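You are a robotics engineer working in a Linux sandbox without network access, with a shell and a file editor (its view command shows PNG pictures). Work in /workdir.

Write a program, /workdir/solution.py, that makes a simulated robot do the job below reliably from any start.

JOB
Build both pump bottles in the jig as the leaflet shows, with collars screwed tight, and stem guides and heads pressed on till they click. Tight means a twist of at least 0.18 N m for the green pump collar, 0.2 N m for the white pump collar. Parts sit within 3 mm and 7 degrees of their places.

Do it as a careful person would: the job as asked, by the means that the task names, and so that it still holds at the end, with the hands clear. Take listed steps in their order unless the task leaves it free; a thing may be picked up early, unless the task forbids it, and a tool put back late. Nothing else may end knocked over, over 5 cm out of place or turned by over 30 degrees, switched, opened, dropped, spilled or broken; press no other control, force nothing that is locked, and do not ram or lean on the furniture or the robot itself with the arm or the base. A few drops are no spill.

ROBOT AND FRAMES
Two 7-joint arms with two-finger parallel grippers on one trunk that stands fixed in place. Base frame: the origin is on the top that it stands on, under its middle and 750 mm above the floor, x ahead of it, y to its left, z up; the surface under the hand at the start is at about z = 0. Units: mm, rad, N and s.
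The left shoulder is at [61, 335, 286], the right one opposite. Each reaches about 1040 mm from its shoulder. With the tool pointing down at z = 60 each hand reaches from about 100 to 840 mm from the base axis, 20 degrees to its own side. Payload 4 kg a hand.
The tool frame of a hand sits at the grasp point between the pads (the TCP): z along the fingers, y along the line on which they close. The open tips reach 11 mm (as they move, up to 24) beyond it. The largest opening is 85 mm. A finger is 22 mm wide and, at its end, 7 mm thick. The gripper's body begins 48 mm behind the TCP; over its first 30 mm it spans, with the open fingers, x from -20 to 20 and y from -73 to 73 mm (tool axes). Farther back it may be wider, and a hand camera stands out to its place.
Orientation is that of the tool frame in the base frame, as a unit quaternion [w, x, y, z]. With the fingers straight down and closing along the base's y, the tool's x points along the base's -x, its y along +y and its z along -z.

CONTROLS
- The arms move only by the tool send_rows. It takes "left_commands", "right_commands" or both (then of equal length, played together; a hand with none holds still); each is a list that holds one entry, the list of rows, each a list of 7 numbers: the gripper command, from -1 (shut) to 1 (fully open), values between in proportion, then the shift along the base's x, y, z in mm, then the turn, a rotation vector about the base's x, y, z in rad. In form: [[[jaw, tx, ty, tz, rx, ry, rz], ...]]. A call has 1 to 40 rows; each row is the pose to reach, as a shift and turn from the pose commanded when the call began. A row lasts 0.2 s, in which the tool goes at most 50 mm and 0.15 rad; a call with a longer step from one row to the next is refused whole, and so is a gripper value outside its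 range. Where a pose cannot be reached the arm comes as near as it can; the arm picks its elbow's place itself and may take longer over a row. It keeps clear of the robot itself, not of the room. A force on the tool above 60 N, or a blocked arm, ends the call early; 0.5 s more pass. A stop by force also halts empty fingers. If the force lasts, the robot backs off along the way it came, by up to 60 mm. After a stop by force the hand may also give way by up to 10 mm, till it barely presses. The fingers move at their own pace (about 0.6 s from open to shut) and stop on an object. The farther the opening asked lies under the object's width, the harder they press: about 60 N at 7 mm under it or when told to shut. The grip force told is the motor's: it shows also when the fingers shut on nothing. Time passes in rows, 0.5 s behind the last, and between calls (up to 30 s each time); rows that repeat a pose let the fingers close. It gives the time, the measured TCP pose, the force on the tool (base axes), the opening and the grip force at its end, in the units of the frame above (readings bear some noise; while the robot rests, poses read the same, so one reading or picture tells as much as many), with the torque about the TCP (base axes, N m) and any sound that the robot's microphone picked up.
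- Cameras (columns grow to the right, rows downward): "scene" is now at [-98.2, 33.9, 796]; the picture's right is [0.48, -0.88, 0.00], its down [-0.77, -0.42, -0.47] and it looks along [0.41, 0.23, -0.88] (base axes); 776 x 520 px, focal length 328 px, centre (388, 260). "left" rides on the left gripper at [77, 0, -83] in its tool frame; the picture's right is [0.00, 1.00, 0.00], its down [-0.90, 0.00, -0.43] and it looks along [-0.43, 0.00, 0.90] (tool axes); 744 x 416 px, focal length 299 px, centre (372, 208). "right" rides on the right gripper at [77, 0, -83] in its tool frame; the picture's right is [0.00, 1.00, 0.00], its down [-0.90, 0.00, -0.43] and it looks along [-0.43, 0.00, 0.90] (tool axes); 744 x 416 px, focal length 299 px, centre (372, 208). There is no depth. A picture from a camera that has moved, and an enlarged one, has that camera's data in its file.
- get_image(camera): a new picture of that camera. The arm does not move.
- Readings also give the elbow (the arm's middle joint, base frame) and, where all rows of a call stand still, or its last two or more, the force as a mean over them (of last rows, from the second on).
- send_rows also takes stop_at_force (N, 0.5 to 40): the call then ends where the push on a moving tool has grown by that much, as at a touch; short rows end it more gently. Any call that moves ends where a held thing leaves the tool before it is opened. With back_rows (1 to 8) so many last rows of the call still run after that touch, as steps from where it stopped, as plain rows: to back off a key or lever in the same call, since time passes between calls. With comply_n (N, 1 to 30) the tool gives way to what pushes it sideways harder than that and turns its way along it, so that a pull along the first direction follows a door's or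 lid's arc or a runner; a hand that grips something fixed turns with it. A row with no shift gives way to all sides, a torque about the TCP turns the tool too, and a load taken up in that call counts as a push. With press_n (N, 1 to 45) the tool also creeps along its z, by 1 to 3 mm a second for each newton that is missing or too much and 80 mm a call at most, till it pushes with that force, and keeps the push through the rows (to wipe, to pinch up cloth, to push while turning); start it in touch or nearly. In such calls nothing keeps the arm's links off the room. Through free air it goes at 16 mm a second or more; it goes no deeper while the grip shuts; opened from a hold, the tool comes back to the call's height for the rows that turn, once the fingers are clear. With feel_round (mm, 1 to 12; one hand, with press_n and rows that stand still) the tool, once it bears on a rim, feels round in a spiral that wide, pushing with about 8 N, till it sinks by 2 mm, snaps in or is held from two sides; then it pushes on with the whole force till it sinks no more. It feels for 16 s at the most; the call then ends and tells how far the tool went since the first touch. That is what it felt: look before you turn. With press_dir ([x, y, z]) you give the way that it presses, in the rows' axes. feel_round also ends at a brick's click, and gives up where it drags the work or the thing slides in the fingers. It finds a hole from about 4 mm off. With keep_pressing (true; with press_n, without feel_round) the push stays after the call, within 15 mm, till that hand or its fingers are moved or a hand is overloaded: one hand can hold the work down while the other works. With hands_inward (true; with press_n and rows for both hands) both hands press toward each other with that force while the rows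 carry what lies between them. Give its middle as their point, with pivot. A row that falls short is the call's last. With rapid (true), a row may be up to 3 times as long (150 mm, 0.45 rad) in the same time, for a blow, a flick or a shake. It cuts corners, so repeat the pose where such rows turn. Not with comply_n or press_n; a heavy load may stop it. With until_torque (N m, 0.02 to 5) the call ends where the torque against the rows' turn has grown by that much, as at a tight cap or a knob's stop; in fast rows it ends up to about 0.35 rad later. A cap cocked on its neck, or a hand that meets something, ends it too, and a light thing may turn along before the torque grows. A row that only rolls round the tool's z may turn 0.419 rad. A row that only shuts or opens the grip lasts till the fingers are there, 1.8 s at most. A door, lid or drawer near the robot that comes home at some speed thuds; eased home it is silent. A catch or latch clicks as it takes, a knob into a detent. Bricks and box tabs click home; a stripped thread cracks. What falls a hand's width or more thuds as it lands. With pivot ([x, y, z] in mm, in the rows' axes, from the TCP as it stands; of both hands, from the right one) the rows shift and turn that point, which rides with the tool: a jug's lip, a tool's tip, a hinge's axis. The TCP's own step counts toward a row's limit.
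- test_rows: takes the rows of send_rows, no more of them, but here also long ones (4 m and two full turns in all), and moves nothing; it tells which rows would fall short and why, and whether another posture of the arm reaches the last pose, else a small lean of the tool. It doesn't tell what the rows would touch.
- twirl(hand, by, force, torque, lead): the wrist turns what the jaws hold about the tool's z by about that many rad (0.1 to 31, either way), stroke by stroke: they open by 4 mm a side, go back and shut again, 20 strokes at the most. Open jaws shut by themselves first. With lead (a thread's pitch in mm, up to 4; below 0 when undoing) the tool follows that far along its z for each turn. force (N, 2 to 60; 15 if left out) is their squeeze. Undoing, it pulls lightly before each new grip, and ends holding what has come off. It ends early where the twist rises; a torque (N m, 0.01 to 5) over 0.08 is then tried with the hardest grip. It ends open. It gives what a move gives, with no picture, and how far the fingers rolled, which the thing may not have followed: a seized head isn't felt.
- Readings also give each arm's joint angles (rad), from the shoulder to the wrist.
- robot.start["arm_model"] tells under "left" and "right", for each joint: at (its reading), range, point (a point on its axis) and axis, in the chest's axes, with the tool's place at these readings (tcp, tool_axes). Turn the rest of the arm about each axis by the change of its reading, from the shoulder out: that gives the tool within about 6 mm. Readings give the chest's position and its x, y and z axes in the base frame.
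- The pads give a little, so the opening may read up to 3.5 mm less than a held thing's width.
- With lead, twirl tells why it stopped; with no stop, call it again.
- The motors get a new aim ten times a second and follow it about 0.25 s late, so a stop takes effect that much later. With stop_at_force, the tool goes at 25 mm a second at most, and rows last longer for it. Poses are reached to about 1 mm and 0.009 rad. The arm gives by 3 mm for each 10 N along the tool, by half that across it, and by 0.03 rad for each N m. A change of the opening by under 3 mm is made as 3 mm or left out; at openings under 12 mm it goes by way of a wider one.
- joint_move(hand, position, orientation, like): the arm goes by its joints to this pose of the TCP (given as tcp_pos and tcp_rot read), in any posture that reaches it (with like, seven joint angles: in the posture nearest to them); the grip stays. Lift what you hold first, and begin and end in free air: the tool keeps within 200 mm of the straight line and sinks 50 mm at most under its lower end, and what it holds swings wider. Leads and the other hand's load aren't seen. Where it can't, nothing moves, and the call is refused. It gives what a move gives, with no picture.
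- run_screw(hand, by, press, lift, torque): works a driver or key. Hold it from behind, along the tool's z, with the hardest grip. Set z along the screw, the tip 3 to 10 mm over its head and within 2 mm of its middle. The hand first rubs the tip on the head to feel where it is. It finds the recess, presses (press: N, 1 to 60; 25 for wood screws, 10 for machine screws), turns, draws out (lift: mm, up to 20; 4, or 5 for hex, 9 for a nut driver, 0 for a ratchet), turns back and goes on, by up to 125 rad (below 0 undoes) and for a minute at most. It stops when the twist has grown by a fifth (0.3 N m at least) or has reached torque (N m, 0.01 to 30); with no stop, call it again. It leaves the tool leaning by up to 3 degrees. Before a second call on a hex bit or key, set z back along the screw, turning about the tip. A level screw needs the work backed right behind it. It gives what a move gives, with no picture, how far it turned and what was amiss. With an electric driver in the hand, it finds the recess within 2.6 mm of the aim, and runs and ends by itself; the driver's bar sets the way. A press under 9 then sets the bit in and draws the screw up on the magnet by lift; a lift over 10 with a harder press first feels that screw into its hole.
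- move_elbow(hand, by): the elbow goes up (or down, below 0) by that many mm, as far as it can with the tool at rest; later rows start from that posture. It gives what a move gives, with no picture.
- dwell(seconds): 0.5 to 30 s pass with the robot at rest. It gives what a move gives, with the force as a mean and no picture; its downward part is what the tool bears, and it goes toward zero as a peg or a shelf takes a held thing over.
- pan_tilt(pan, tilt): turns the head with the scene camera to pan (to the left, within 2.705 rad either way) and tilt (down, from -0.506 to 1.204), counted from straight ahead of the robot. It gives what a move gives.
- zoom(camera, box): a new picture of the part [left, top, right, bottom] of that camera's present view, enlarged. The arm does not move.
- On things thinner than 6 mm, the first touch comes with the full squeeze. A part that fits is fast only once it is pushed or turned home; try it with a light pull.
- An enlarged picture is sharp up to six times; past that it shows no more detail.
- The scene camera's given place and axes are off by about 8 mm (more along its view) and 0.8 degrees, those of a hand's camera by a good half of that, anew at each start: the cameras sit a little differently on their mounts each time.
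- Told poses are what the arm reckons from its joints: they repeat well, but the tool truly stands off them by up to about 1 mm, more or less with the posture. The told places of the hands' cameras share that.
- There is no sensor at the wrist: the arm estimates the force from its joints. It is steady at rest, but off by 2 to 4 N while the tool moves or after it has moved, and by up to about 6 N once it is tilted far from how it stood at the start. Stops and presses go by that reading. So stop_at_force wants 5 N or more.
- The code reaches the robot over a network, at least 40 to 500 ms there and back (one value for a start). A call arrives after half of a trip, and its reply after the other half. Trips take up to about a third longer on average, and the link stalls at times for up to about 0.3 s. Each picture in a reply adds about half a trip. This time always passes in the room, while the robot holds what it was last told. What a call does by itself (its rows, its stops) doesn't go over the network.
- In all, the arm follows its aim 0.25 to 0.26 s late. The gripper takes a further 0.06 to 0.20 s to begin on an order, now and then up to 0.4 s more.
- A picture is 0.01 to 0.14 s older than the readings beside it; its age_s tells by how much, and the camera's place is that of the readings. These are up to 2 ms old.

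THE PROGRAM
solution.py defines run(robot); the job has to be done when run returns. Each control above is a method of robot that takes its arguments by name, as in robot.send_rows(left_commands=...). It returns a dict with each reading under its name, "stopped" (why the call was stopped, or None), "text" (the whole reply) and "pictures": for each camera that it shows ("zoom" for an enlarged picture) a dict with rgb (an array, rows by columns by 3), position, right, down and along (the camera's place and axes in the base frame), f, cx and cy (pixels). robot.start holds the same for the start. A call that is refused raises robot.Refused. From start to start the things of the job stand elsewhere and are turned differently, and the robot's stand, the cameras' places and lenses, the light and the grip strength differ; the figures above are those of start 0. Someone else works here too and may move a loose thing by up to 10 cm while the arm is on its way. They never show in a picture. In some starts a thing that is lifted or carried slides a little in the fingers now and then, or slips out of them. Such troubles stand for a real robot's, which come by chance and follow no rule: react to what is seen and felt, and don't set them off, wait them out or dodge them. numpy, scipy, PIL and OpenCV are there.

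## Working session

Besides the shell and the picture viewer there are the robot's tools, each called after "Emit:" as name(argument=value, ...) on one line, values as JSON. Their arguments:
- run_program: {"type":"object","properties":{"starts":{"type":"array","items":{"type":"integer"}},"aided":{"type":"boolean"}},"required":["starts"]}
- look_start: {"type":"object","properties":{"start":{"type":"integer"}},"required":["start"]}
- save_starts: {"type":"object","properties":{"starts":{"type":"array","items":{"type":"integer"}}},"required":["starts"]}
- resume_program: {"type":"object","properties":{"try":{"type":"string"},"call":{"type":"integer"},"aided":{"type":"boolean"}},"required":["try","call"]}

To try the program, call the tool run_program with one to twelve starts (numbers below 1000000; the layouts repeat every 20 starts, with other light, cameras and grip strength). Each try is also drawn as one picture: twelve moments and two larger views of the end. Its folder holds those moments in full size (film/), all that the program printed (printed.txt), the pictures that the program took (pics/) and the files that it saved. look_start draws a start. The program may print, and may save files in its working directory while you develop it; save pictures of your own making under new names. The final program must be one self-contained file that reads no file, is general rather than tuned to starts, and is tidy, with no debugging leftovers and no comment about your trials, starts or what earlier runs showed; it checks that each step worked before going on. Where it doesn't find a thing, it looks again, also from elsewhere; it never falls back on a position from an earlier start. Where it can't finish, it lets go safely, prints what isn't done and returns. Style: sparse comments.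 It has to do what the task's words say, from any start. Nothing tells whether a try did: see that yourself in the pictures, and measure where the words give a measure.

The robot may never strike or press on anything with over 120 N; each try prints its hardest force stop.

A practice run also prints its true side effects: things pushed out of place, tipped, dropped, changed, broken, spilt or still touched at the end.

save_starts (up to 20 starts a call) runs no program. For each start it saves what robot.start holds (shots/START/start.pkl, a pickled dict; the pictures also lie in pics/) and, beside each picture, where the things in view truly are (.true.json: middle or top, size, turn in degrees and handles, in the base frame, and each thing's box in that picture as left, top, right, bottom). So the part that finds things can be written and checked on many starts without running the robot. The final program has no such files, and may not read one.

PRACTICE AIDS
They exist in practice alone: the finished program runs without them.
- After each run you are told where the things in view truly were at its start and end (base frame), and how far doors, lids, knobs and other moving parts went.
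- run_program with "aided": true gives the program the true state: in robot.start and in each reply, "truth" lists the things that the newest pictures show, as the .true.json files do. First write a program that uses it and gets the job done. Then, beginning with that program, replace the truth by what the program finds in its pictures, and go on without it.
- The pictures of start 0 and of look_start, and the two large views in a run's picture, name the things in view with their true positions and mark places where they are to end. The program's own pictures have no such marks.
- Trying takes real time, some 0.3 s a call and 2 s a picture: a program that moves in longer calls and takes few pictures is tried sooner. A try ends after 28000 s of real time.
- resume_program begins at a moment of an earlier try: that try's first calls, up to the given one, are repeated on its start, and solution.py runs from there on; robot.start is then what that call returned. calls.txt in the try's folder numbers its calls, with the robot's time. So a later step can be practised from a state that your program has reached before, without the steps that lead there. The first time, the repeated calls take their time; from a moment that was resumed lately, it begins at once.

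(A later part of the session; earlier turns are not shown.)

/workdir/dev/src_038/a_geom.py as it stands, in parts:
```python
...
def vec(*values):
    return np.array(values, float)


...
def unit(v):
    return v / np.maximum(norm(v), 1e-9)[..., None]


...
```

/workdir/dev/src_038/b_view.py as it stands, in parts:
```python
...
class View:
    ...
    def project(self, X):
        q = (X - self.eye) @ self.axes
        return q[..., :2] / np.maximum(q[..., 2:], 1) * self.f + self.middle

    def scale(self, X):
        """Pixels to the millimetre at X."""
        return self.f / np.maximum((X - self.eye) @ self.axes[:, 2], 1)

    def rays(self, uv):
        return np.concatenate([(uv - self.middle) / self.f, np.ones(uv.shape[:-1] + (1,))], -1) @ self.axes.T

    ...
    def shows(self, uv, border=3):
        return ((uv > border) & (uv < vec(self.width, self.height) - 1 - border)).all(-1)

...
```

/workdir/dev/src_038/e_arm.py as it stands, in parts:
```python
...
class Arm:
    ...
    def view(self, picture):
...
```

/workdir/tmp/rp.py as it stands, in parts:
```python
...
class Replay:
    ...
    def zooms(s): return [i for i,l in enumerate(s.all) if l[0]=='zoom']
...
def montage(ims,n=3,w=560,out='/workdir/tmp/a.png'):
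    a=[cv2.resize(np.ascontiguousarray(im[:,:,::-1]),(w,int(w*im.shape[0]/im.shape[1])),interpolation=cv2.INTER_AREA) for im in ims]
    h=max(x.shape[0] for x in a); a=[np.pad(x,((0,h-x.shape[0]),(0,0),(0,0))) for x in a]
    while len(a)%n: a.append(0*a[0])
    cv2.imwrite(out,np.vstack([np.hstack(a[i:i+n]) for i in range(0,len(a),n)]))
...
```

```bash
cd /workdir; cut -c1-220 runs/038_start532/out.txt | sed -n 1,140p
```

```text
[4 18s] cal right [119.91 139.39 170.76] [ 1.09  0.67  0.78  1.61 -0.7   1.19  2.08] True
[7 23s] cal right [149.57 248.37 166.29] [ 1.36  0.54 -0.    1.71  0.21  0.49  1.25] True
[10 34s] cal right [225.86 311.18 170.04] [ 1.22  1.1   0.03  0.49  0.16  1.65 -1.9 ] True
[12 38s] cal right [230.65 141.15 168.08] [ 1.08  0.67  0.03  1.39  0.2   1.23 -2.12] True
[12 38s] fit [177.68 296.26 177.75 202.26] [ 8.27 -3.59  0.47 -0.55  1.04  0.27] [ 0.    0.13 -0.16] 0.102
[20 51s] board [251.72  59.26   0.  ] 0.93 0.0
[20 51s] warmth -0.282
[20 51s] ball [151.35  24.97  13.1 ] 0.7594093322753906
[20 51s] ball [151.36  84.67  13.1 ] 0.8743041038513184
[20 51s] found green guide [155.61 -26.09   0.01] [ 0. -0.  1.] 0.95
[20 51s] found white head [328.39 112.11   6.  ] [-0.  0.  1.] 0.94
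[20 51s] found piston [135.57 126.96   0.01] [-0.  0.  1.] 0.94
[20 51s] found green collar [244.54 -22.95   0.02] [ 0. -0.  1.] 0.93
[20 51s] found white guide [318.9  -28.82   0.01] [-0.  0.  1.] 0.92
[20 51s] found green head [207.78  35.     6.  ] [-0. -0.  1.] 0.85
[20 51s] found piston [306.65  14.97   6.01] [ 0. -0.  1.] 0.81
[20 51s] found white collar [308.46  60.97   6.02] [0. 0. 1.] 0.81
[20 51s] found spring [265.26 121.69   6.79] [0.11 0.99 0.  ] 0.75
[20 51s] found spring [249.09  61.69   5.5 ] [0. 0. 1.] 0.64
[23 99s] cal left [231.62 130.17 170.07] [-0.67  0.22 -0.07  2.14 -0.12  0.95  2.47] True
[25 101s] cal left [234.03 268.82 164.51] [-0.53  0.18  0.02  2.27  0.12  1.01  2.52] True
[28 109s] cal left [182.12 339.26 176.03] [ 0.05 -0.03  0.39  2.45 -0.15  1.01  0.51] True
[30 117s] cal left [123.81 130.04 170.07] [-0.93  0.02 -0.64  2.4   0.31  0.78 -1.78] True
[30 117s] fit [177.68 296.75 177.68 202.75] [ 0.87 -2.2  -2.08 -0.46  0.16 -0.63] [ 0.   -0.04 -0.08] 0.048
[38 134s] board [-12.32 174.75   0.  ] 0.0 -12.000000000000002
[38 134s] found chamber [309.79 470.48  15.  ] [-0. -0.  1.] 0.91
[38 134s] found chamber [303.57 400.68  15.  ] [-0.  0.  1.] 0.87
[38 134s] found brown bottle [243.26 492.44   6.06] [ 0. -0.  1.] 0.9
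[38 134s] found blue bottle [235.12 392.91   6.11] [-0.  0.  1.] 0.68
[45 176s] take blue bottle right cost 2.3 slant 0.50 37.0 [235.71 391.97   6.11] [ 0.53 -0.93 -0.   -0.   -0.    0.  ] 0.66
[48 182s]    gap 24.1 38.0 [-24.     0.43  67.05]
[52 189s]    in hand False [-0.5  3.   0. ] 0.89
[52 189s]    sight [ 0.  -0.3  0. ] 1.0 [177.68 295.96] [125]
[55 198s]    felt [0. 0.] [-0.22  0.3 ] 8.1 [-0.2 -1.9  4.9]
[62 205s]    check blue bottle [-0.04  0.99 -4.18  0.01 -0.01  0.  ] 0.83 fill 0.9
[70 222s] take brown bottle left cost 1.8 slant 0.25 37.0 [243.46 492.38   6.05] [ 0.23 -0.05 -0.02 -0.    0.    0.  ] 0.85
[73 228s]    gap 24.1 37.2 [-12.13  -0.44  69.62]
[78 238s]    in hand False [-1.  1.  0.] 0.89
[78 238s]    sight [-0.2  0.7  0. ] 0.99 [177.55 202.96] [76]
[81 248s]    felt [0. 0.] [0.35 0.12] 7.8 [2.2 0.8 2.2]
[86 252s]    check brown bottle [-0.83  0.   -1.6   0.    0.01  0.  ] 0.92 fill 0.99
[93 269s] take chamber right cost 2.6 slant 0.50 32.6 [303.54 400.27  14.99] [-0.06 -0.46 -0.01  0.   -0.    0.  ] 0.88
[96 275s]    gap 19.7 37.9 [-29.99   0.19  73.9 ]
[100 281s]    in hand False [-0.5  2.   0. ] 0.72
[100 281s]    sight [ 0.1 -0.1  0. ] 0.77 [177.78 295.86] [84]
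[103 293s]    felt [0. 0.] [0.48 0.74] 16.9 [-0.2 -0.6  3.8]
[108 297s]    check chamber [ 0.36  0.41  0.97  0.01 -0.02  0.  ] 0.88 fill 1.0
[114 306s] take chamber right cost 2.6 slant 0.80 32.6 [309.66 469.68  15.  ] [-0.15 -0.81 -0.01  0.   -0.   -0.  ] 0.9
[117 312s]    gap 19.0 38.0 [-45.73  -0.06  63.61]
[121 319s]    in hand True [-1.   2.5  0. ] 0.78
[123 320s]    in hand False [0. 0. 0.] 0.75
[124 322s]    sight [-0.6 -1.8  0. ] 0.84 [176.95 201.16] [35, 68]
[127 334s]    felt [0. 0.] [-0.45  0.23] 15.2 [-0.3 -1.1  4.8]
[133 339s]    check chamber [-0.01 -0.51  0.08  0.03 -0.02  0.  ] 0.86 fill 1.0
[139 352s] take ball right cost 3.8 slant 0.00 21.8 [151.92  85.02  13.1 ] [ 0.56  0.35 -0.    0.    0.   -0.  ] 1.0
[142 358s]    gap 8.8 37.7 [-0.19 -0.27 22.15]
[146 364s]    in hand False [ 0.  -0.5 -0. ] 0.99
[146 364s]    sight [0.6 0.7 0. ] 0.86 [178.32 296.62] [81]
[147 365s]    TEXT send_rows ['heard: thud', 'stopped in row 3 (right hand): the held thing left the tool; the commanded pose is now the measured one']
the right hand did not get through (stopped in row 3 (right hand): the held thing left the tool; the commanded pose is now the measured one)
[147 365s] TROUBLE 
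[154 377s]    bore ball 0.37
[162 399s] board [-67.5  44.3   0. ] 0.0 -12.000000000000002
[162 399s] ball [151.72  24.26  13.1 ] 0.0
[162 399s] ball [151.72  84.26  13.1 ] 0.0
[162 399s] strays [(array([298.93, 147.78,   0.  ]), np.float32(0.34)), (array([166. , 367.3,  -0. ]), np.float32(0.28)), (array([268. , 154.3,  -0. ]), np.float32(0.19)), (array([ 71.5 , 209.43,  -0.  ]), np.float32(0.1
[171 422s] board [251.68  59.75   0.  ] 0.91 0.0
[171 422s] warmth -0.28
[171 422s] ball [151.75  25.    13.1 ] 0.7988758648143095
[171 422s] ball [153.98  86.44  13.1 ] 0.040114831924438474
[171 422s] strays [(array([454.68,  28.75,  -0.  ]), np.float32(0.28)), (array([243.56, -97.6 ,  -0.  ]), np.float32(0.18)), (array([ 320.19, -112.64,   -0.  ]), np.float32(0.17)), (array([202.68, -12.64,  -0.  ]), np.fl
[180 446s] board [-42.32  -0.25   0.  ] 0.0 -12.000000000000002
[180 446s] ball [151.68  24.75  13.1 ] 0.0
[180 446s] ball [154.51  90.59  13.1 ] 0.07707633972167968
[180 446s] strays [(array([54.25, 84.01,  0.  ]), np.float32(0.41)), (array([ -2.32, 119.59,  -0.  ]), np.float32(0.21)), (array([165.1 , 366.25,  -0.  ]), np.float32(0.21)), (array([299.18, 144.98,  -0.  ]), np.float32(
[189 467s] board [245.68  59.75   0.  ] 0.9 0.0
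[189 467s] warmth -0.28
[189 467s] ball [151.22  25.1   13.1 ] 0.7961424827575684
[189 467s] ball [151.39  86.22  13.1 ] 0.12624506950378417
[189 467s] strays [(array([192.68,  84.06,   6.  ]), np.float32(0.77)), (array([ 70.83, -92.98,  -0.  ]), np.float32(0.33)), (array([235.45,  89.47,   6.  ]), np.float32(0.27)), (array([153.68,  86.46,   6.  ]), np.float
[189 467s] found ball [192.68  84.06   6.  ] [0. 0. 1.] 0.77
[195 488s] take ball right cost 3.6 slant 0.30 21.8 [152.51  25.5   13.1 ] [ 1.16  0.53 -0.    0.   -0.   -0.  ] 1.0
[198 494s]    gap 8.8 37.6 [-0.66  0.49 21.82]
[200 497s]    TEXT send_rows ['stopped in row 3 (right hand): the held thing left the tool; the commanded pose is now the measured one']
the ball is not between the fingers
[200 497s] TROUBLE 
[213 522s] board [252.   59.5   0. ] 0.91 0.0
[213 522s] warmth -0.285
[213 522s] ball [154.3   24.22  13.1 ] 0.0688319683074951
[213 522s] ball [153.43  85.7   13.1 ] 0.054637002944946285
[213 522s] strays [(array([101.14,  26.5 ,  -0.  ]), np.float32(1.0)), (array([  88.82, -130.42,   -0.  ]), np.float32(0.21)), (array([-46.77, 167.52,  -0.  ]), np.float32(0.17)), (array([203.  , -14.13,  -0.  ]), np.flo
[213 522s] found ball [101.14  26.5   -0.  ] [0. 0. 1.] 1.0
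[219 539s] take ball right cost 6.0 slant 0.60 21.8 [101.84  27.77  -0.  ] [ 0.7   1.27 -0.    0.   -0.    0.  ] 1.0
[222 545s]    gap 8.8 37.6 [-8.68  0.07 21.61]
[227 552s]    in hand False [ 0.   0.5 -0. ] 0.93
[227 552s]    sight [0.3 0.3 0. ] 0.87 [178.62 296.92] [73]
[230 557s]    felt [0. 0.] [-0.06 -0.19] 140.9 [ 0.8 -1.7  1.4]
[234 561s]    bore ball 1.05
[240 580s] take ball right cost 5.4 slant 0.00 21.8 [191.63  84.9    6.  ] [-1.05  0.84  0.    0.    0.    0.  ] 0.33
the ball is not where it was
[240 580s] TROUBLE 
[252 605s] board [251.68  59.06   0.  ] 0.91 0.0
[252 605s] warmth -0.279
[252 605s] ball [151.27  26.18  13.1 ] 0.06989450454711914
[252 605s] ball [151.1   85.09  13.1 ] 0.09736518859863282
[260 626s] board [251.68  58.75   0.  ] 0.91 0.0
[260 626s] warmth -0.28
[260 626s] ball [153.78  26.29  13.1 ] 0.026057434082031247
[260 626s] ball [153.02  86.39  13.1 ] 0.06642384529113769
[260 626s] strays [(array([ 56.06, 204.35,  -0.  ]), np.float32(0.25)), (array([243.75, -98.78,  -0.  ]), np.float32(0.25)), (array([315.35, 127.69,   0.  ]), np.float32(0.21)), (array([454.68,  28.74,  -0.  ]), np.float
[269 650s] board [-42.32  -0.25   0.  ] 0.0 -12.000000000000002
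[269 650s] ball [151.68  23.75  13.1 ] 0.0
[269 650s] ball [155.5   87.65  13.1 ] 0.053942394256591794
[269 650s] strays [(array([54.8 , 83.98,  0.  ]), np.float32(0.39)), (array([163.49, 366.25,  -0.  ]), np.float32(0.23)), (array([298.75, 145.58,  -0.  ]), np.float32(0.21)), (array([230.43, 357.25,  -0.  ]), np.float32(
[278 669s] board [245.68  58.75   0.  ] 0.9 0.0
[278 669s] warmth -0.281
[278 669s] ball [151.18  26.21  13.1 ] 0.09815921783447265
[278 669s] ball [151.41  85.69  13.1 ] 0.1483522891998291
[278 669s] strays [(array([192.68,  83.77,   6.  ]), np.float32(0.75)), (array([235.82,  89.11,   6.  ]), np.float32(0.28)), (array([ 66.64, -37.24,  -0.  ]), np.float32(0.24)), (array([ 70.46, -92.04,  -0.  ]), np.float
[278 669s] found ball [192.68  83.77   6.  ] [0. 0. 1.] 0.6
[284 688s] take green head right cost 3.4 slant 0.00 37.0 [208.08  34.97   5.99] [ 0.3  -0.03 -0.01 -0.    0.   -0.  ] 0.97
[287 694s]    gap 24.5 38.0 [ 0.21  0.41 28.21]
[291 700s]    in hand False [0. 1. 0.] 0.99
[294 708s]    set down green head [377.42 -90.07  -0.44] [377.68 -90.25   0.  ] [0. 0. 1.]
[302 723s] take ball right cost 4.7 slant 0.00 21.8 [193.36  84.19   6.  ] [ 0.68  0.42  0.   -0.    0.    0.  ] 0.07
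the ball is not where it was
[302 723s] TROUBLE 
[314 743s] board [251.68  59.77   0.  ] 0.92 0.0
[314 743s] warmth -0.279
[314 743s] ball [153.33  26.84  13.1 ] 0.06086807250976562
[314 743s] ball [152.78  86.45  13.1 ] 0.06848673820495604
[322 763s] board [251.68  58.75   0.  ] 0.91 0.0
[322 763s] warmth -0.281
[322 763s] ball [153.82  26.03  13.1 ] 0.03468413352966308
[322 763s] ball [154.14  85.65  13.1 ] 0.057331514358520505
[322 763s] strays [(array([242.78, -98.18,  -0.  ]), np.float32(0.26)), (array([ 56.64, 205.75,  -0.  ]), np.float32(0.21)), (array([453.99,  27.48,  -0.  ]), np.float32(0.19)), (array([314.09, 128.57,  -0.  ]), np.float
[331 787s] board [-42.32  -0.25   0.  ] 0.0 -12.000000000000002
[331 787s] ball [151.68  23.75  13.1 ] 0.0
[331 787s] ball [154.83  88.01  13.1 ] 0.05063362121582031
[331 787s] strays [(array([55.27, 84.42,  0.  ]), np.float32(0.35)), (array([26.  , 72.32, -0.  ]), np.float32(0.19)), (array([159.68, 348.25,  -0.  ]), np.float32(0.19)), (array([229.76, 357.25,  -0.  ]), np.float32(0.1
```

View /workdir/runs/038_start532/film.png

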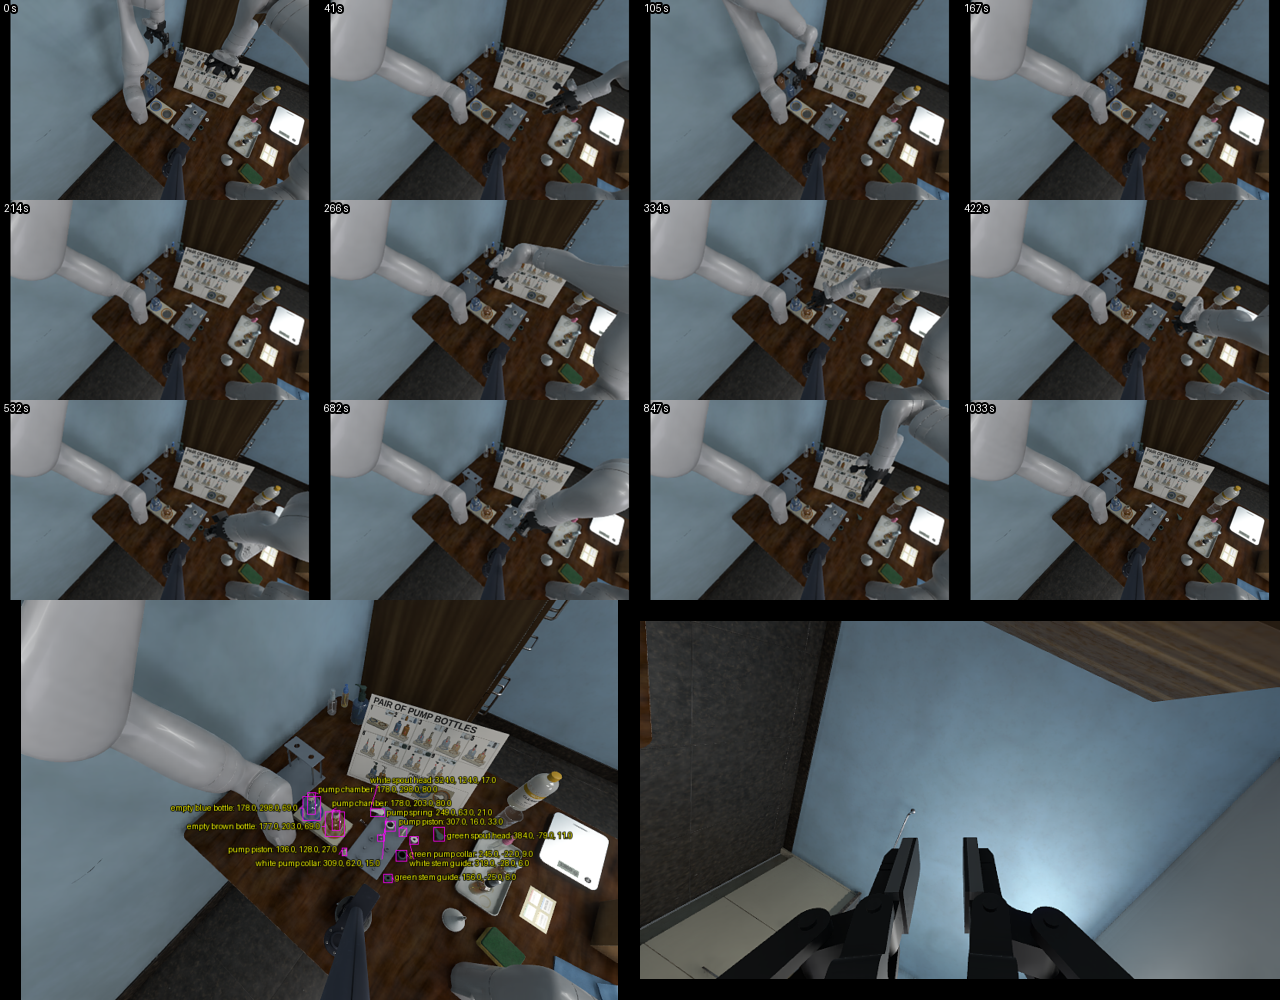

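```bash
cd /workdir; cut -c1-330 runs/038_start532/out.txt | sed -n 140,200p; python3 -m tmp.lc 038_start532 right 143 156; cat > tmp/v532.py <<'EOF'
from tmp.rp import *
r=Replay('038_start532'); z=r.zooms(); print(z)
ids=[i for i in z if 150<i<=162]
montage([r.view(i).rgb for i in ids],2,744)
EOF
python3 -m tmp.v532
```

```text
[331 787s] strays [(array([55.27, 84.42,  0.  ]), np.float32(0.35)), (array([26.  , 72.32, -0.  ]), np.float32(0.19)), (array([159.68, 348.25,  -0.  ]), np.float32(0.19)), (array([229.76, 357.25,  -0.  ]), np.float32(0.18)), (array([163.94, 173.62,  32.  ]), np.float32(0.17))]
[340 807s] board [245.68  58.75   0.  ] 0.9 0.0
[340 807s] warmth -0.282
[340 807s] ball [150.66  25.86  13.1 ] 0.03212003707885742
[340 807s] ball [151.38  85.77  13.1 ] 0.1505680561065674
[340 807s] strays [(array([192.68,  83.41,   6.  ]), np.float32(0.5)), (array([235.83,  89.09,   6.  ]), np.float32(0.34)), (array([192.68,  23.04,   6.  ]), np.float32(0.29)), (array([ 71.07, -93.59,   0.  ]), np.float32(0.24)), (array([153.68,  86.37,   6.  ]), np.float32(0.2))]
[348 831s] board [251.68  58.75   0.  ] 0.91 0.0
[348 831s] warmth -0.284
[348 831s] ball [155.12  25.24  13.1 ] 0.07712440490722657
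[348 831s] ball [155.11  85.13  13.1 ] 0.053089841206868486
[348 831s] strays [(array([411.12, -87.81,   0.  ]), np.float32(0.37)), (array([205.18, -14.75,  -0.  ]), np.float32(0.17)), (array([455.68,  27.25,  -0.  ]), np.float32(0.16)), (array([286.18, -73.25,  -0.  ]), np.float32(0.15)), (array([245.71, -99.87,  -0.  ]), np.float32(0.13))]
[356 860s] board [  -2.32 -312.25    0.  ] 0.0 -12.000000000000002
[356 860s] ball [154.19  25.06  13.1 ] 0.06821041107177733
[356 860s] ball [154.65  81.86  13.1 ] 0.02269973754882812
[356 860s] strays [(array([455.19,  27.61,  -0.  ]), np.float32(0.26)), (array([55.6 , 79.75, -0.  ]), np.float32(0.21)), (array([  88.68, -131.75,   -0.  ]), np.float32(0.18)), (array([284.68, -74.38,  -0.  ]), np.float32(0.17)), (array([100.68,  69.25,  -0.  ]), np.float32(0.15))]
[365 889s] board [-12.32 174.75   0.  ] 0.0 -12.000000000000002
[365 889s] ball [151.68  23.75  13.1 ] 0.0
[365 889s] ball [151.68  83.75  13.1 ] 0.0
[365 889s] strays [(array([190.57, 327.19,  32.  ]), np.float32(0.29)), (array([ 52.56, 459.09,  -0.  ]), np.float32(0.22)), (array([228.8 , 358.52,  -0.  ]), np.float32(0.22)), (array([168.8 , 327.56,  32.  ]), np.float32(0.19)), (array([329.78, 360.23,  -0.  ]), np.float32(0.17))]
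[371 904s] refused it found no way there; nothing moved
[372 904s] refused it found no way there; nothing moved
[374 907s] refused it found no way there; nothing moved
[376 911s] refused it found no way there; nothing moved
[377 911s] refused it found no way there; nothing moved
[378 911s] refused it found no way there; nothing moved
[380 917s] refused it found no way there; nothing moved
[381 917s] refused it found no way there; nothing moved
[382 917s] refused it found no way there; nothing moved
[384 921s] refused it found no way there; nothing moved
[385 921s] refused it found no way there; nothing moved
[386 921s] refused it found no way there; nothing moved
[388 925s] refused it found no way there; nothing moved
[390 928s] refused it found no way there; nothing moved
[391 928s] refused it found no way there; nothing moved
[393 931s] refused it found no way there; nothing moved
[394 931s] refused it found no way there; nothing moved
[396 934s] refused it found no way there; nothing moved
[397 934s] refused it found no way there; nothing moved
[399 937s] refused it found no way there; nothing moved
[400 937s] refused it found no way there; nothing moved
[402 940s] refused it found no way there; nothing moved
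[403 940s] refused it found no way there; nothing moved
[405 943s] refused it found no way there; nothing moved
[406 943s] refused it found no way there; nothing moved
[408 946s] refused it found no way there; nothing moved
[409 946s] refused it found no way there; nothing moved
[410 946s] refused it found no way there; nothing moved
[412 950s] refused it found no way there; nothing moved
[413 950s] refused it found no way there; nothing moved
[415 953s] refused it found no way there; nothing moved
[416 953s] refused it found no way there; nothing moved
[418 957s] refused it found no way there; nothing moved
[419 957s] refused it found no way there; nothing moved
[421 960s] refused it found no way there; nothing moved
[422 960s] refused it found no way there; nothing moved
[424 963s] refused it found no way there; nothing moved
[428 970s] board [-202.32   59.75    0.  ] 0.0 -12.000000000000002
[428 970s] ball [151.68  23.75  13.1 ] 0.0
[428 970s] ball [151.68  83.75  13.1 ] 0.0
[428 970s] strays [(array([228.75, 358.75,  -0.  ]), np.float32(0.23)), (array([ 70.5 , 209.97,  -0.  ]), np.float32(0.2)), (array([149.68, 310.75,  32.  ]), np.float32(0.17)), (array([ 47.32, 194.83,  -0.  ]), np.float32(0.16)), (array([166.28, 266.54,  32.  ]), np.float32(0.15))]
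[437 992s] board [107.68  59.75   0.  ] 0.0 -12.000000000000002
143 send_rows (6, array([ -1.  ,   0.  ,   0.  , 123.12,   0.  ,   0.  ,   0.  ])) [] [151.6, 84.9, 187.7] [-1.0, -0.1, -0.2]  []
144 joint_move None [] [192.7, 249.8, 186.7] [-1.0, -0.6, -0.3]  []
145 zoom None [] None None  []
146 send_rows (3, array([ -1.  , -10.42,  44.45, -10.17,  -0.  ,  -0.  ,   0.  ])) [] [182.7, 294.3, 176.5] [-0.6, -0.6, -0.2] stopped in row 3 (right hand): []
147 dwell None [] [182.5, 294.3, 176.4] [-0.5, -0.7, -0.2]  []
148 dwell None [] [182.5, 294.3, 176.4] [-0.3, -0.8, 0.1]  []
149 send_rows (2, array([-0.67,  0.  ,  0.  ,  0.  ,  0.  ,  0.  ,  0.  ])) [] [182.6, 294.2, 176.3] [-0.6, -0.6, -0.1]  []
150 send_rows (2, array([-0.67,  0.  ,  0.  , 11.28,  0.  ,  0.  ,  0.  ])) [] [182.5, 294.3, 188.1] [-1.5, 0.9, 0.6]  []
151 joint_move None [] [435.0, -330.1, 764.1] [-0.4, 1.2, 0.5]  []
152 joint_move None [] [435.4, -329.8, 764.0] [-0.5, 1.6, 0.7]  []
153 zoom None [] None None  []
154 joint_move None [] [435.4, -329.9, 763.9] [-0.3, 1.4, 0.6]  []
155 zoom None [] None None  []
[3, 6, 9, 11, 13, 15, 17, 19, 22, 24, 27, 29, 31, 33, 35, 37, 41, 44, 51, 59, 61, 66, 69, 77, 83, 85, 89, 92, 99, 105, 107, 110, 113, 120, 122, 130, 132, 135, 138, 145, 153, 155, 157, 159, 161, 164, 166, 168, 170, 173, 175, 177, 179, 182, 184, 186, 188, 191, 194, 205, 207, 209, 212, 215, 218, 226, 233, 236, 239, 244, 246, 248, 251, 253, 255, 257, 259, 262, 264, 266, 268, 271, 273, 275, 277, 280, 283, 290, 298, 301, 306, 308, 310, 313, 315, 317, 319, 321, 324, 326, 328, 330, 333, 335, 337, 339, 341, 343, 345, 347, 349, 351, 353, 355, 358, 360, 362, 364, 366, 368, 425, 427, 429, 432, 434, 436, 439, 441, 443, 446]
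```

View /workdir/tmp/a.png

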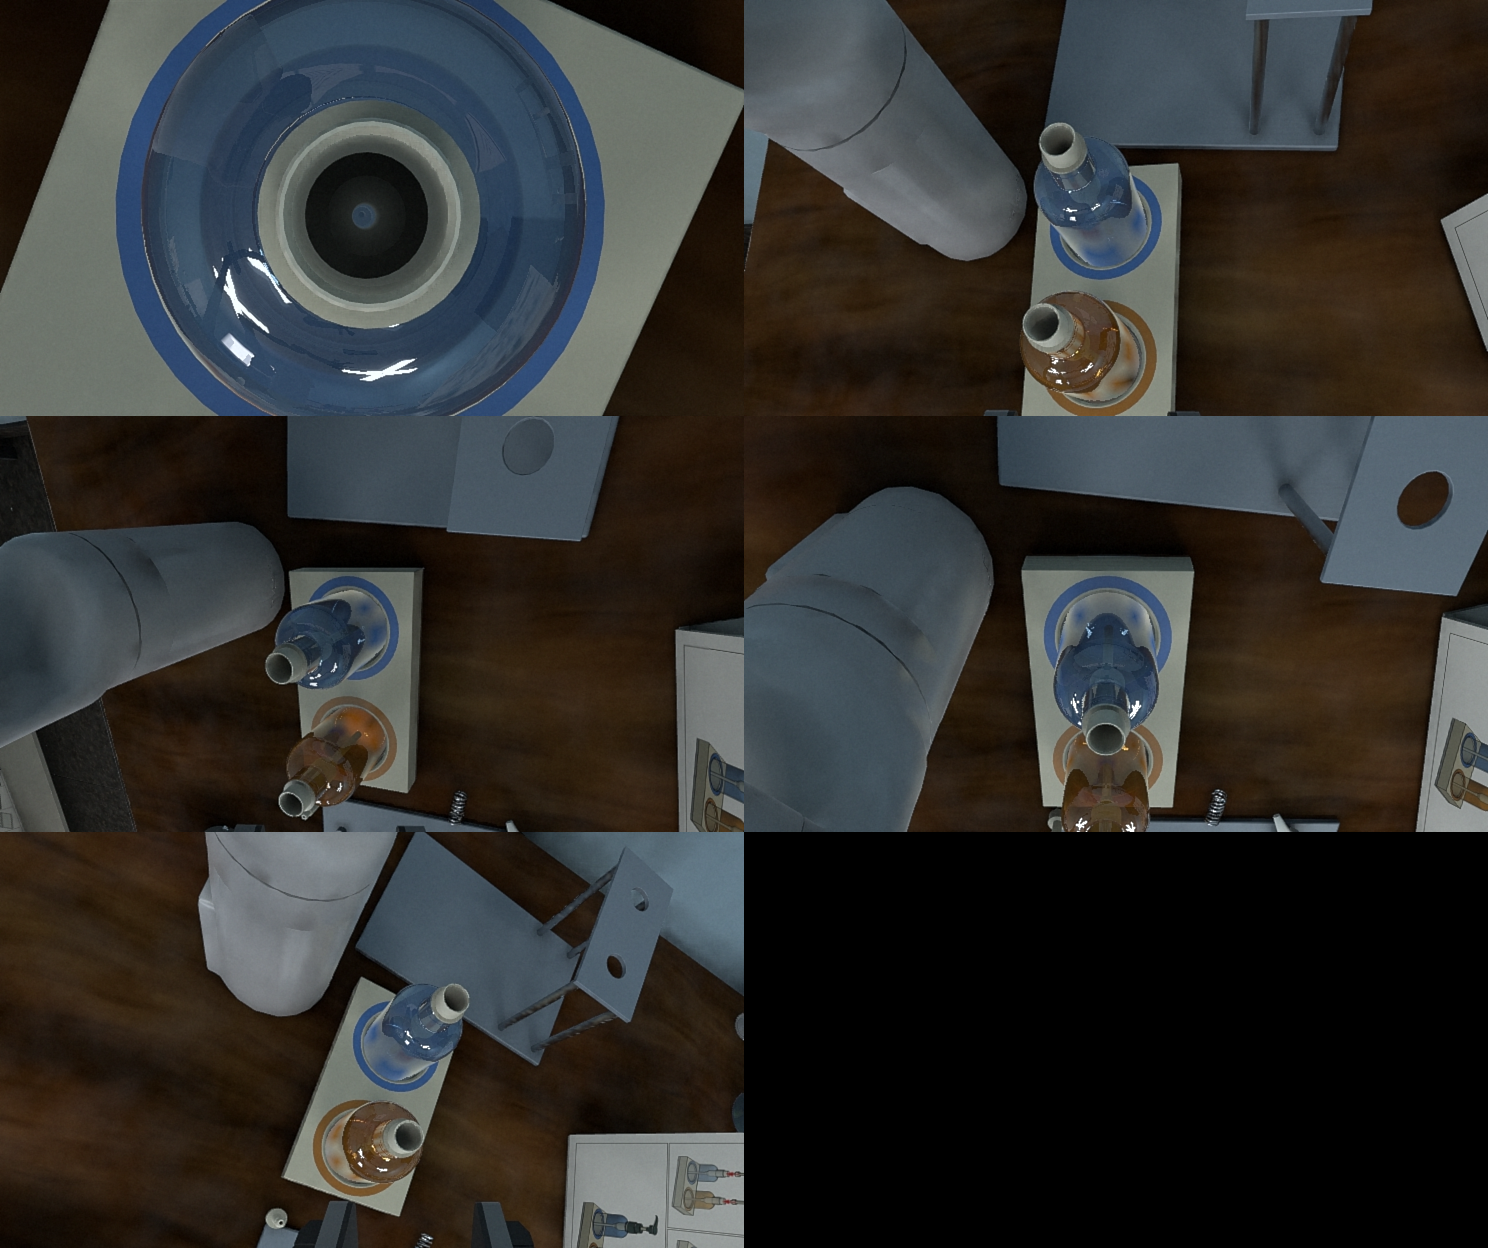

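```bash
cd /workdir; cat > tmp/v532.py <<'EOF'
from tmp.rp import *
r=Replay('038_start532')
montage([r.view(i).rgb for i in (173,175,177,179,182,184,186,188)],2,744,'tmp/a.png')
montage([r.view(i).rgb for i in (358,360,362,364,366,368,425,427)],2,744,'tmp/b.png')
EOF
python3 -m tmp.v532; tail -12 runs/038_start532/out.txt | cut -c1-300; grep -n "thud" runs/038_start532/out.txt
```

```text
[437 992s] board [107.68  59.75   0.  ] 0.0 -12.000000000000002
[437 992s] ball [151.68  23.75  13.1 ] 0.0
[437 992s] ball [157.1   88.73  13.1 ] 0.0
[437 992s] strays [(array([300.76, 148.3 ,   0.  ]), np.float32(0.38)), (array([342.69, 157.39,  -0.  ]), np.float32(0.19)), (array([166.04, 325.93,  32.  ]), np.float32(0.17)), (array([366.68, 433.83,  -0.  ]), np.float32(0.16)), (array([183.18, 265.15,  32.  ]), np.float32(0.14))]
[447 1022s] board [-110. -380.    0.] 0.0 -12.000000000000002
[447 1022s] ball [153.12  20.99  13.1 ] 0.10825672149658203
[447 1022s] ball [151.68  83.75  13.1 ] 0.0
[447 1022s] strays [(array([  -7.74, -270.79,    0.  ]), np.float32(0.27)), (array([203.1 , -15.61,  -0.  ]), np.float32(0.19)), (array([ 104.21, -271.5 ,   -0.  ]), np.float32(0.19)), (array([  87.51, -131.63,   -0.  ]), np.float32(0.16)), (array([ 273.5, -133.5,   -0. ]), np.float32(0.14))]
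Stopped: the ball cannot be found.
Not done on the blue bottle: spring, piston, collar, guide, head, tightening the collar.
Not done on the brown bottle: ball, spring, piston, collar, guide, head, tightening the collar.
[450 1033s] cpu 262
59:[147 365s]    TEXT send_rows ['heard: thud', 'stopped in row 3 (right hand): the held thing left the tool; the commanded pose is now the measured one']
```

View /workdir/tmp/a.png

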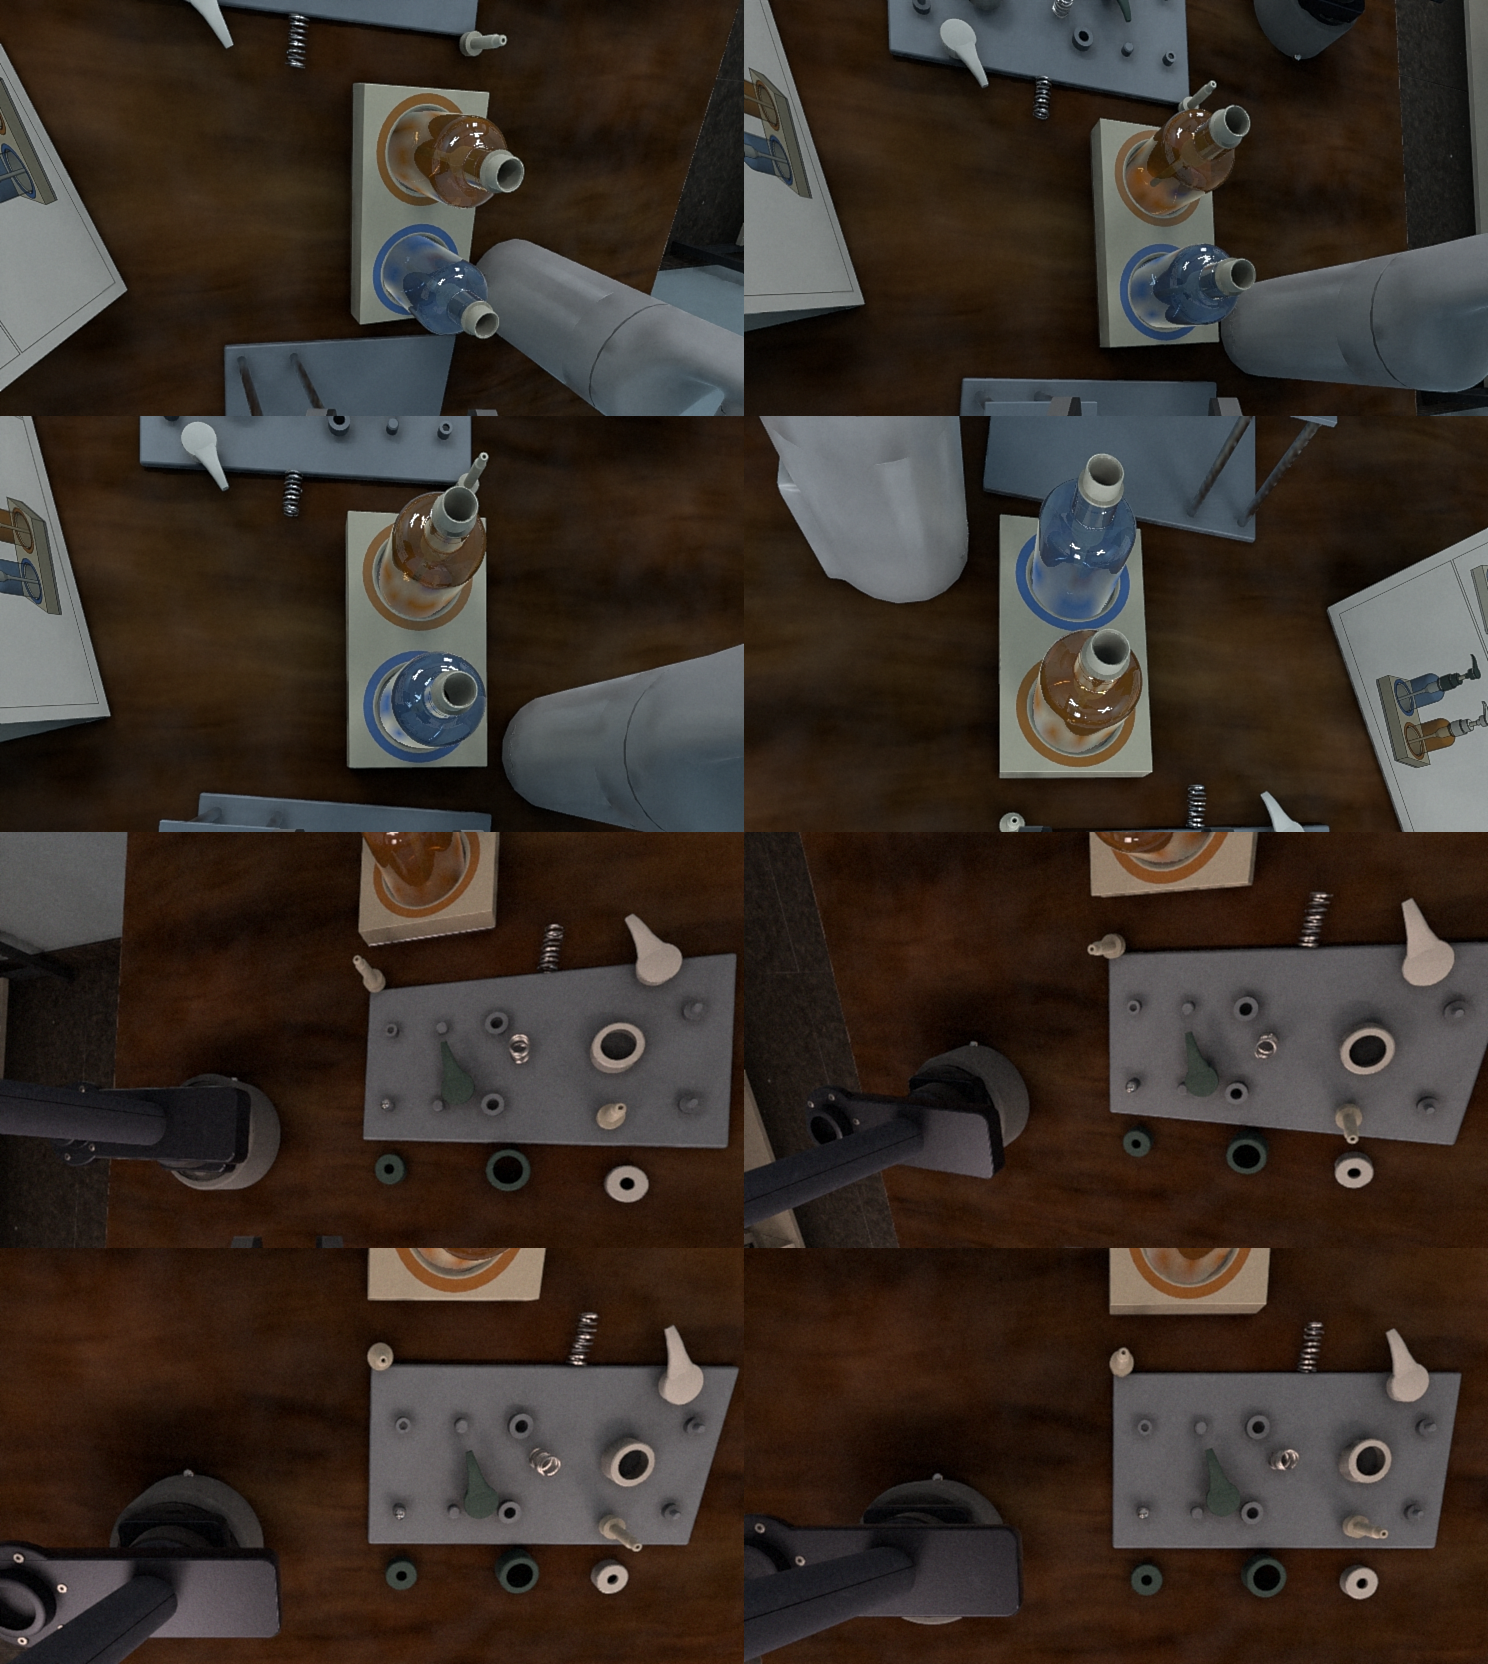

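View /workdir/tmp/b.png

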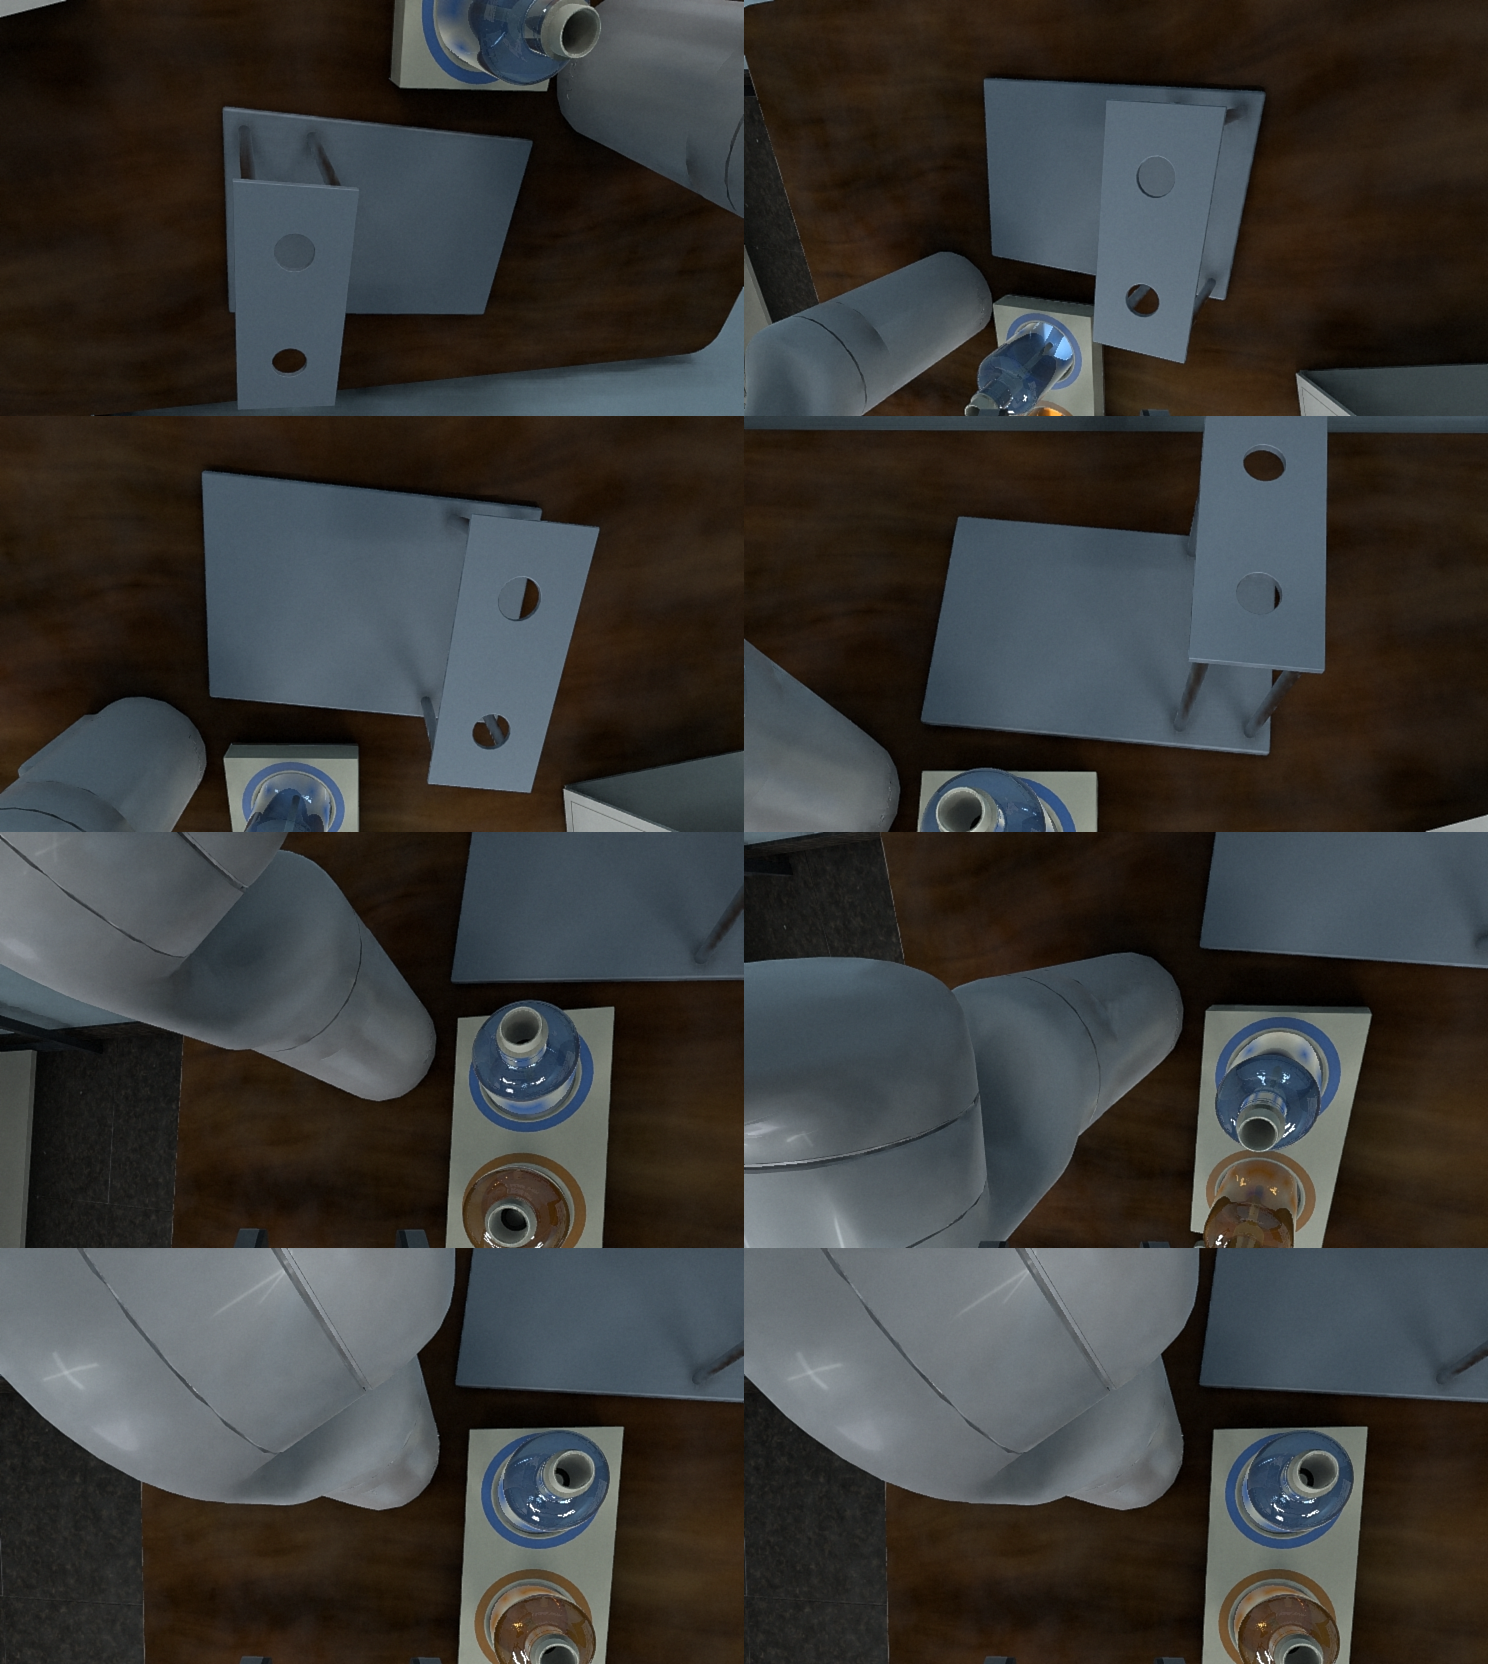

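```bash
cd /workdir; cat > tmp/v532.py <<'EOF'
from tmp.rp import *
r=Replay('038_start532')
v1,v2,v3=r.view(182),r.view(184),r.view(186)
def tri(pairs):
    A=0;b=0
    for v,uv in pairs:
        d=unit(v.rays(vec(*uv))); M=np.eye(3)-np.outer(d,d); A=A+M; b=b+M@v.eye
    return np.linalg.solve(A,b)
P=tri([(v1,(235,1078-832)),(v2,(973-744,1043-832)),(v3,(187,1473-1248)),(r.view(175),(1297-744,57))]); print(P)
ims=[]
for i in r.zooms():
    v=r.view(i); uv=v.project(P)
    if v.shows(uv,15) and ((P-v.eye)@v.axes[:,2])>50 and len(ims)<24:
        h=int(30*v.scale(P)); im=cv2.getRectSubPix(v.rgb,(2*h,2*h),tuple(map(float,uv))); im=cv2.resize(im,(240,240),interpolation=cv2.INTER_CUBIC); im=np.uint8(255*(im/255.)**.7)
        cv2.putText(im,str(i),(3,18),0,.6,(255,255,0),2); ims.append(im)
montage(ims,6,240)
EOF
python3 -m tmp.v532
```

```text
[ 0.97 51.57  6.69]
```

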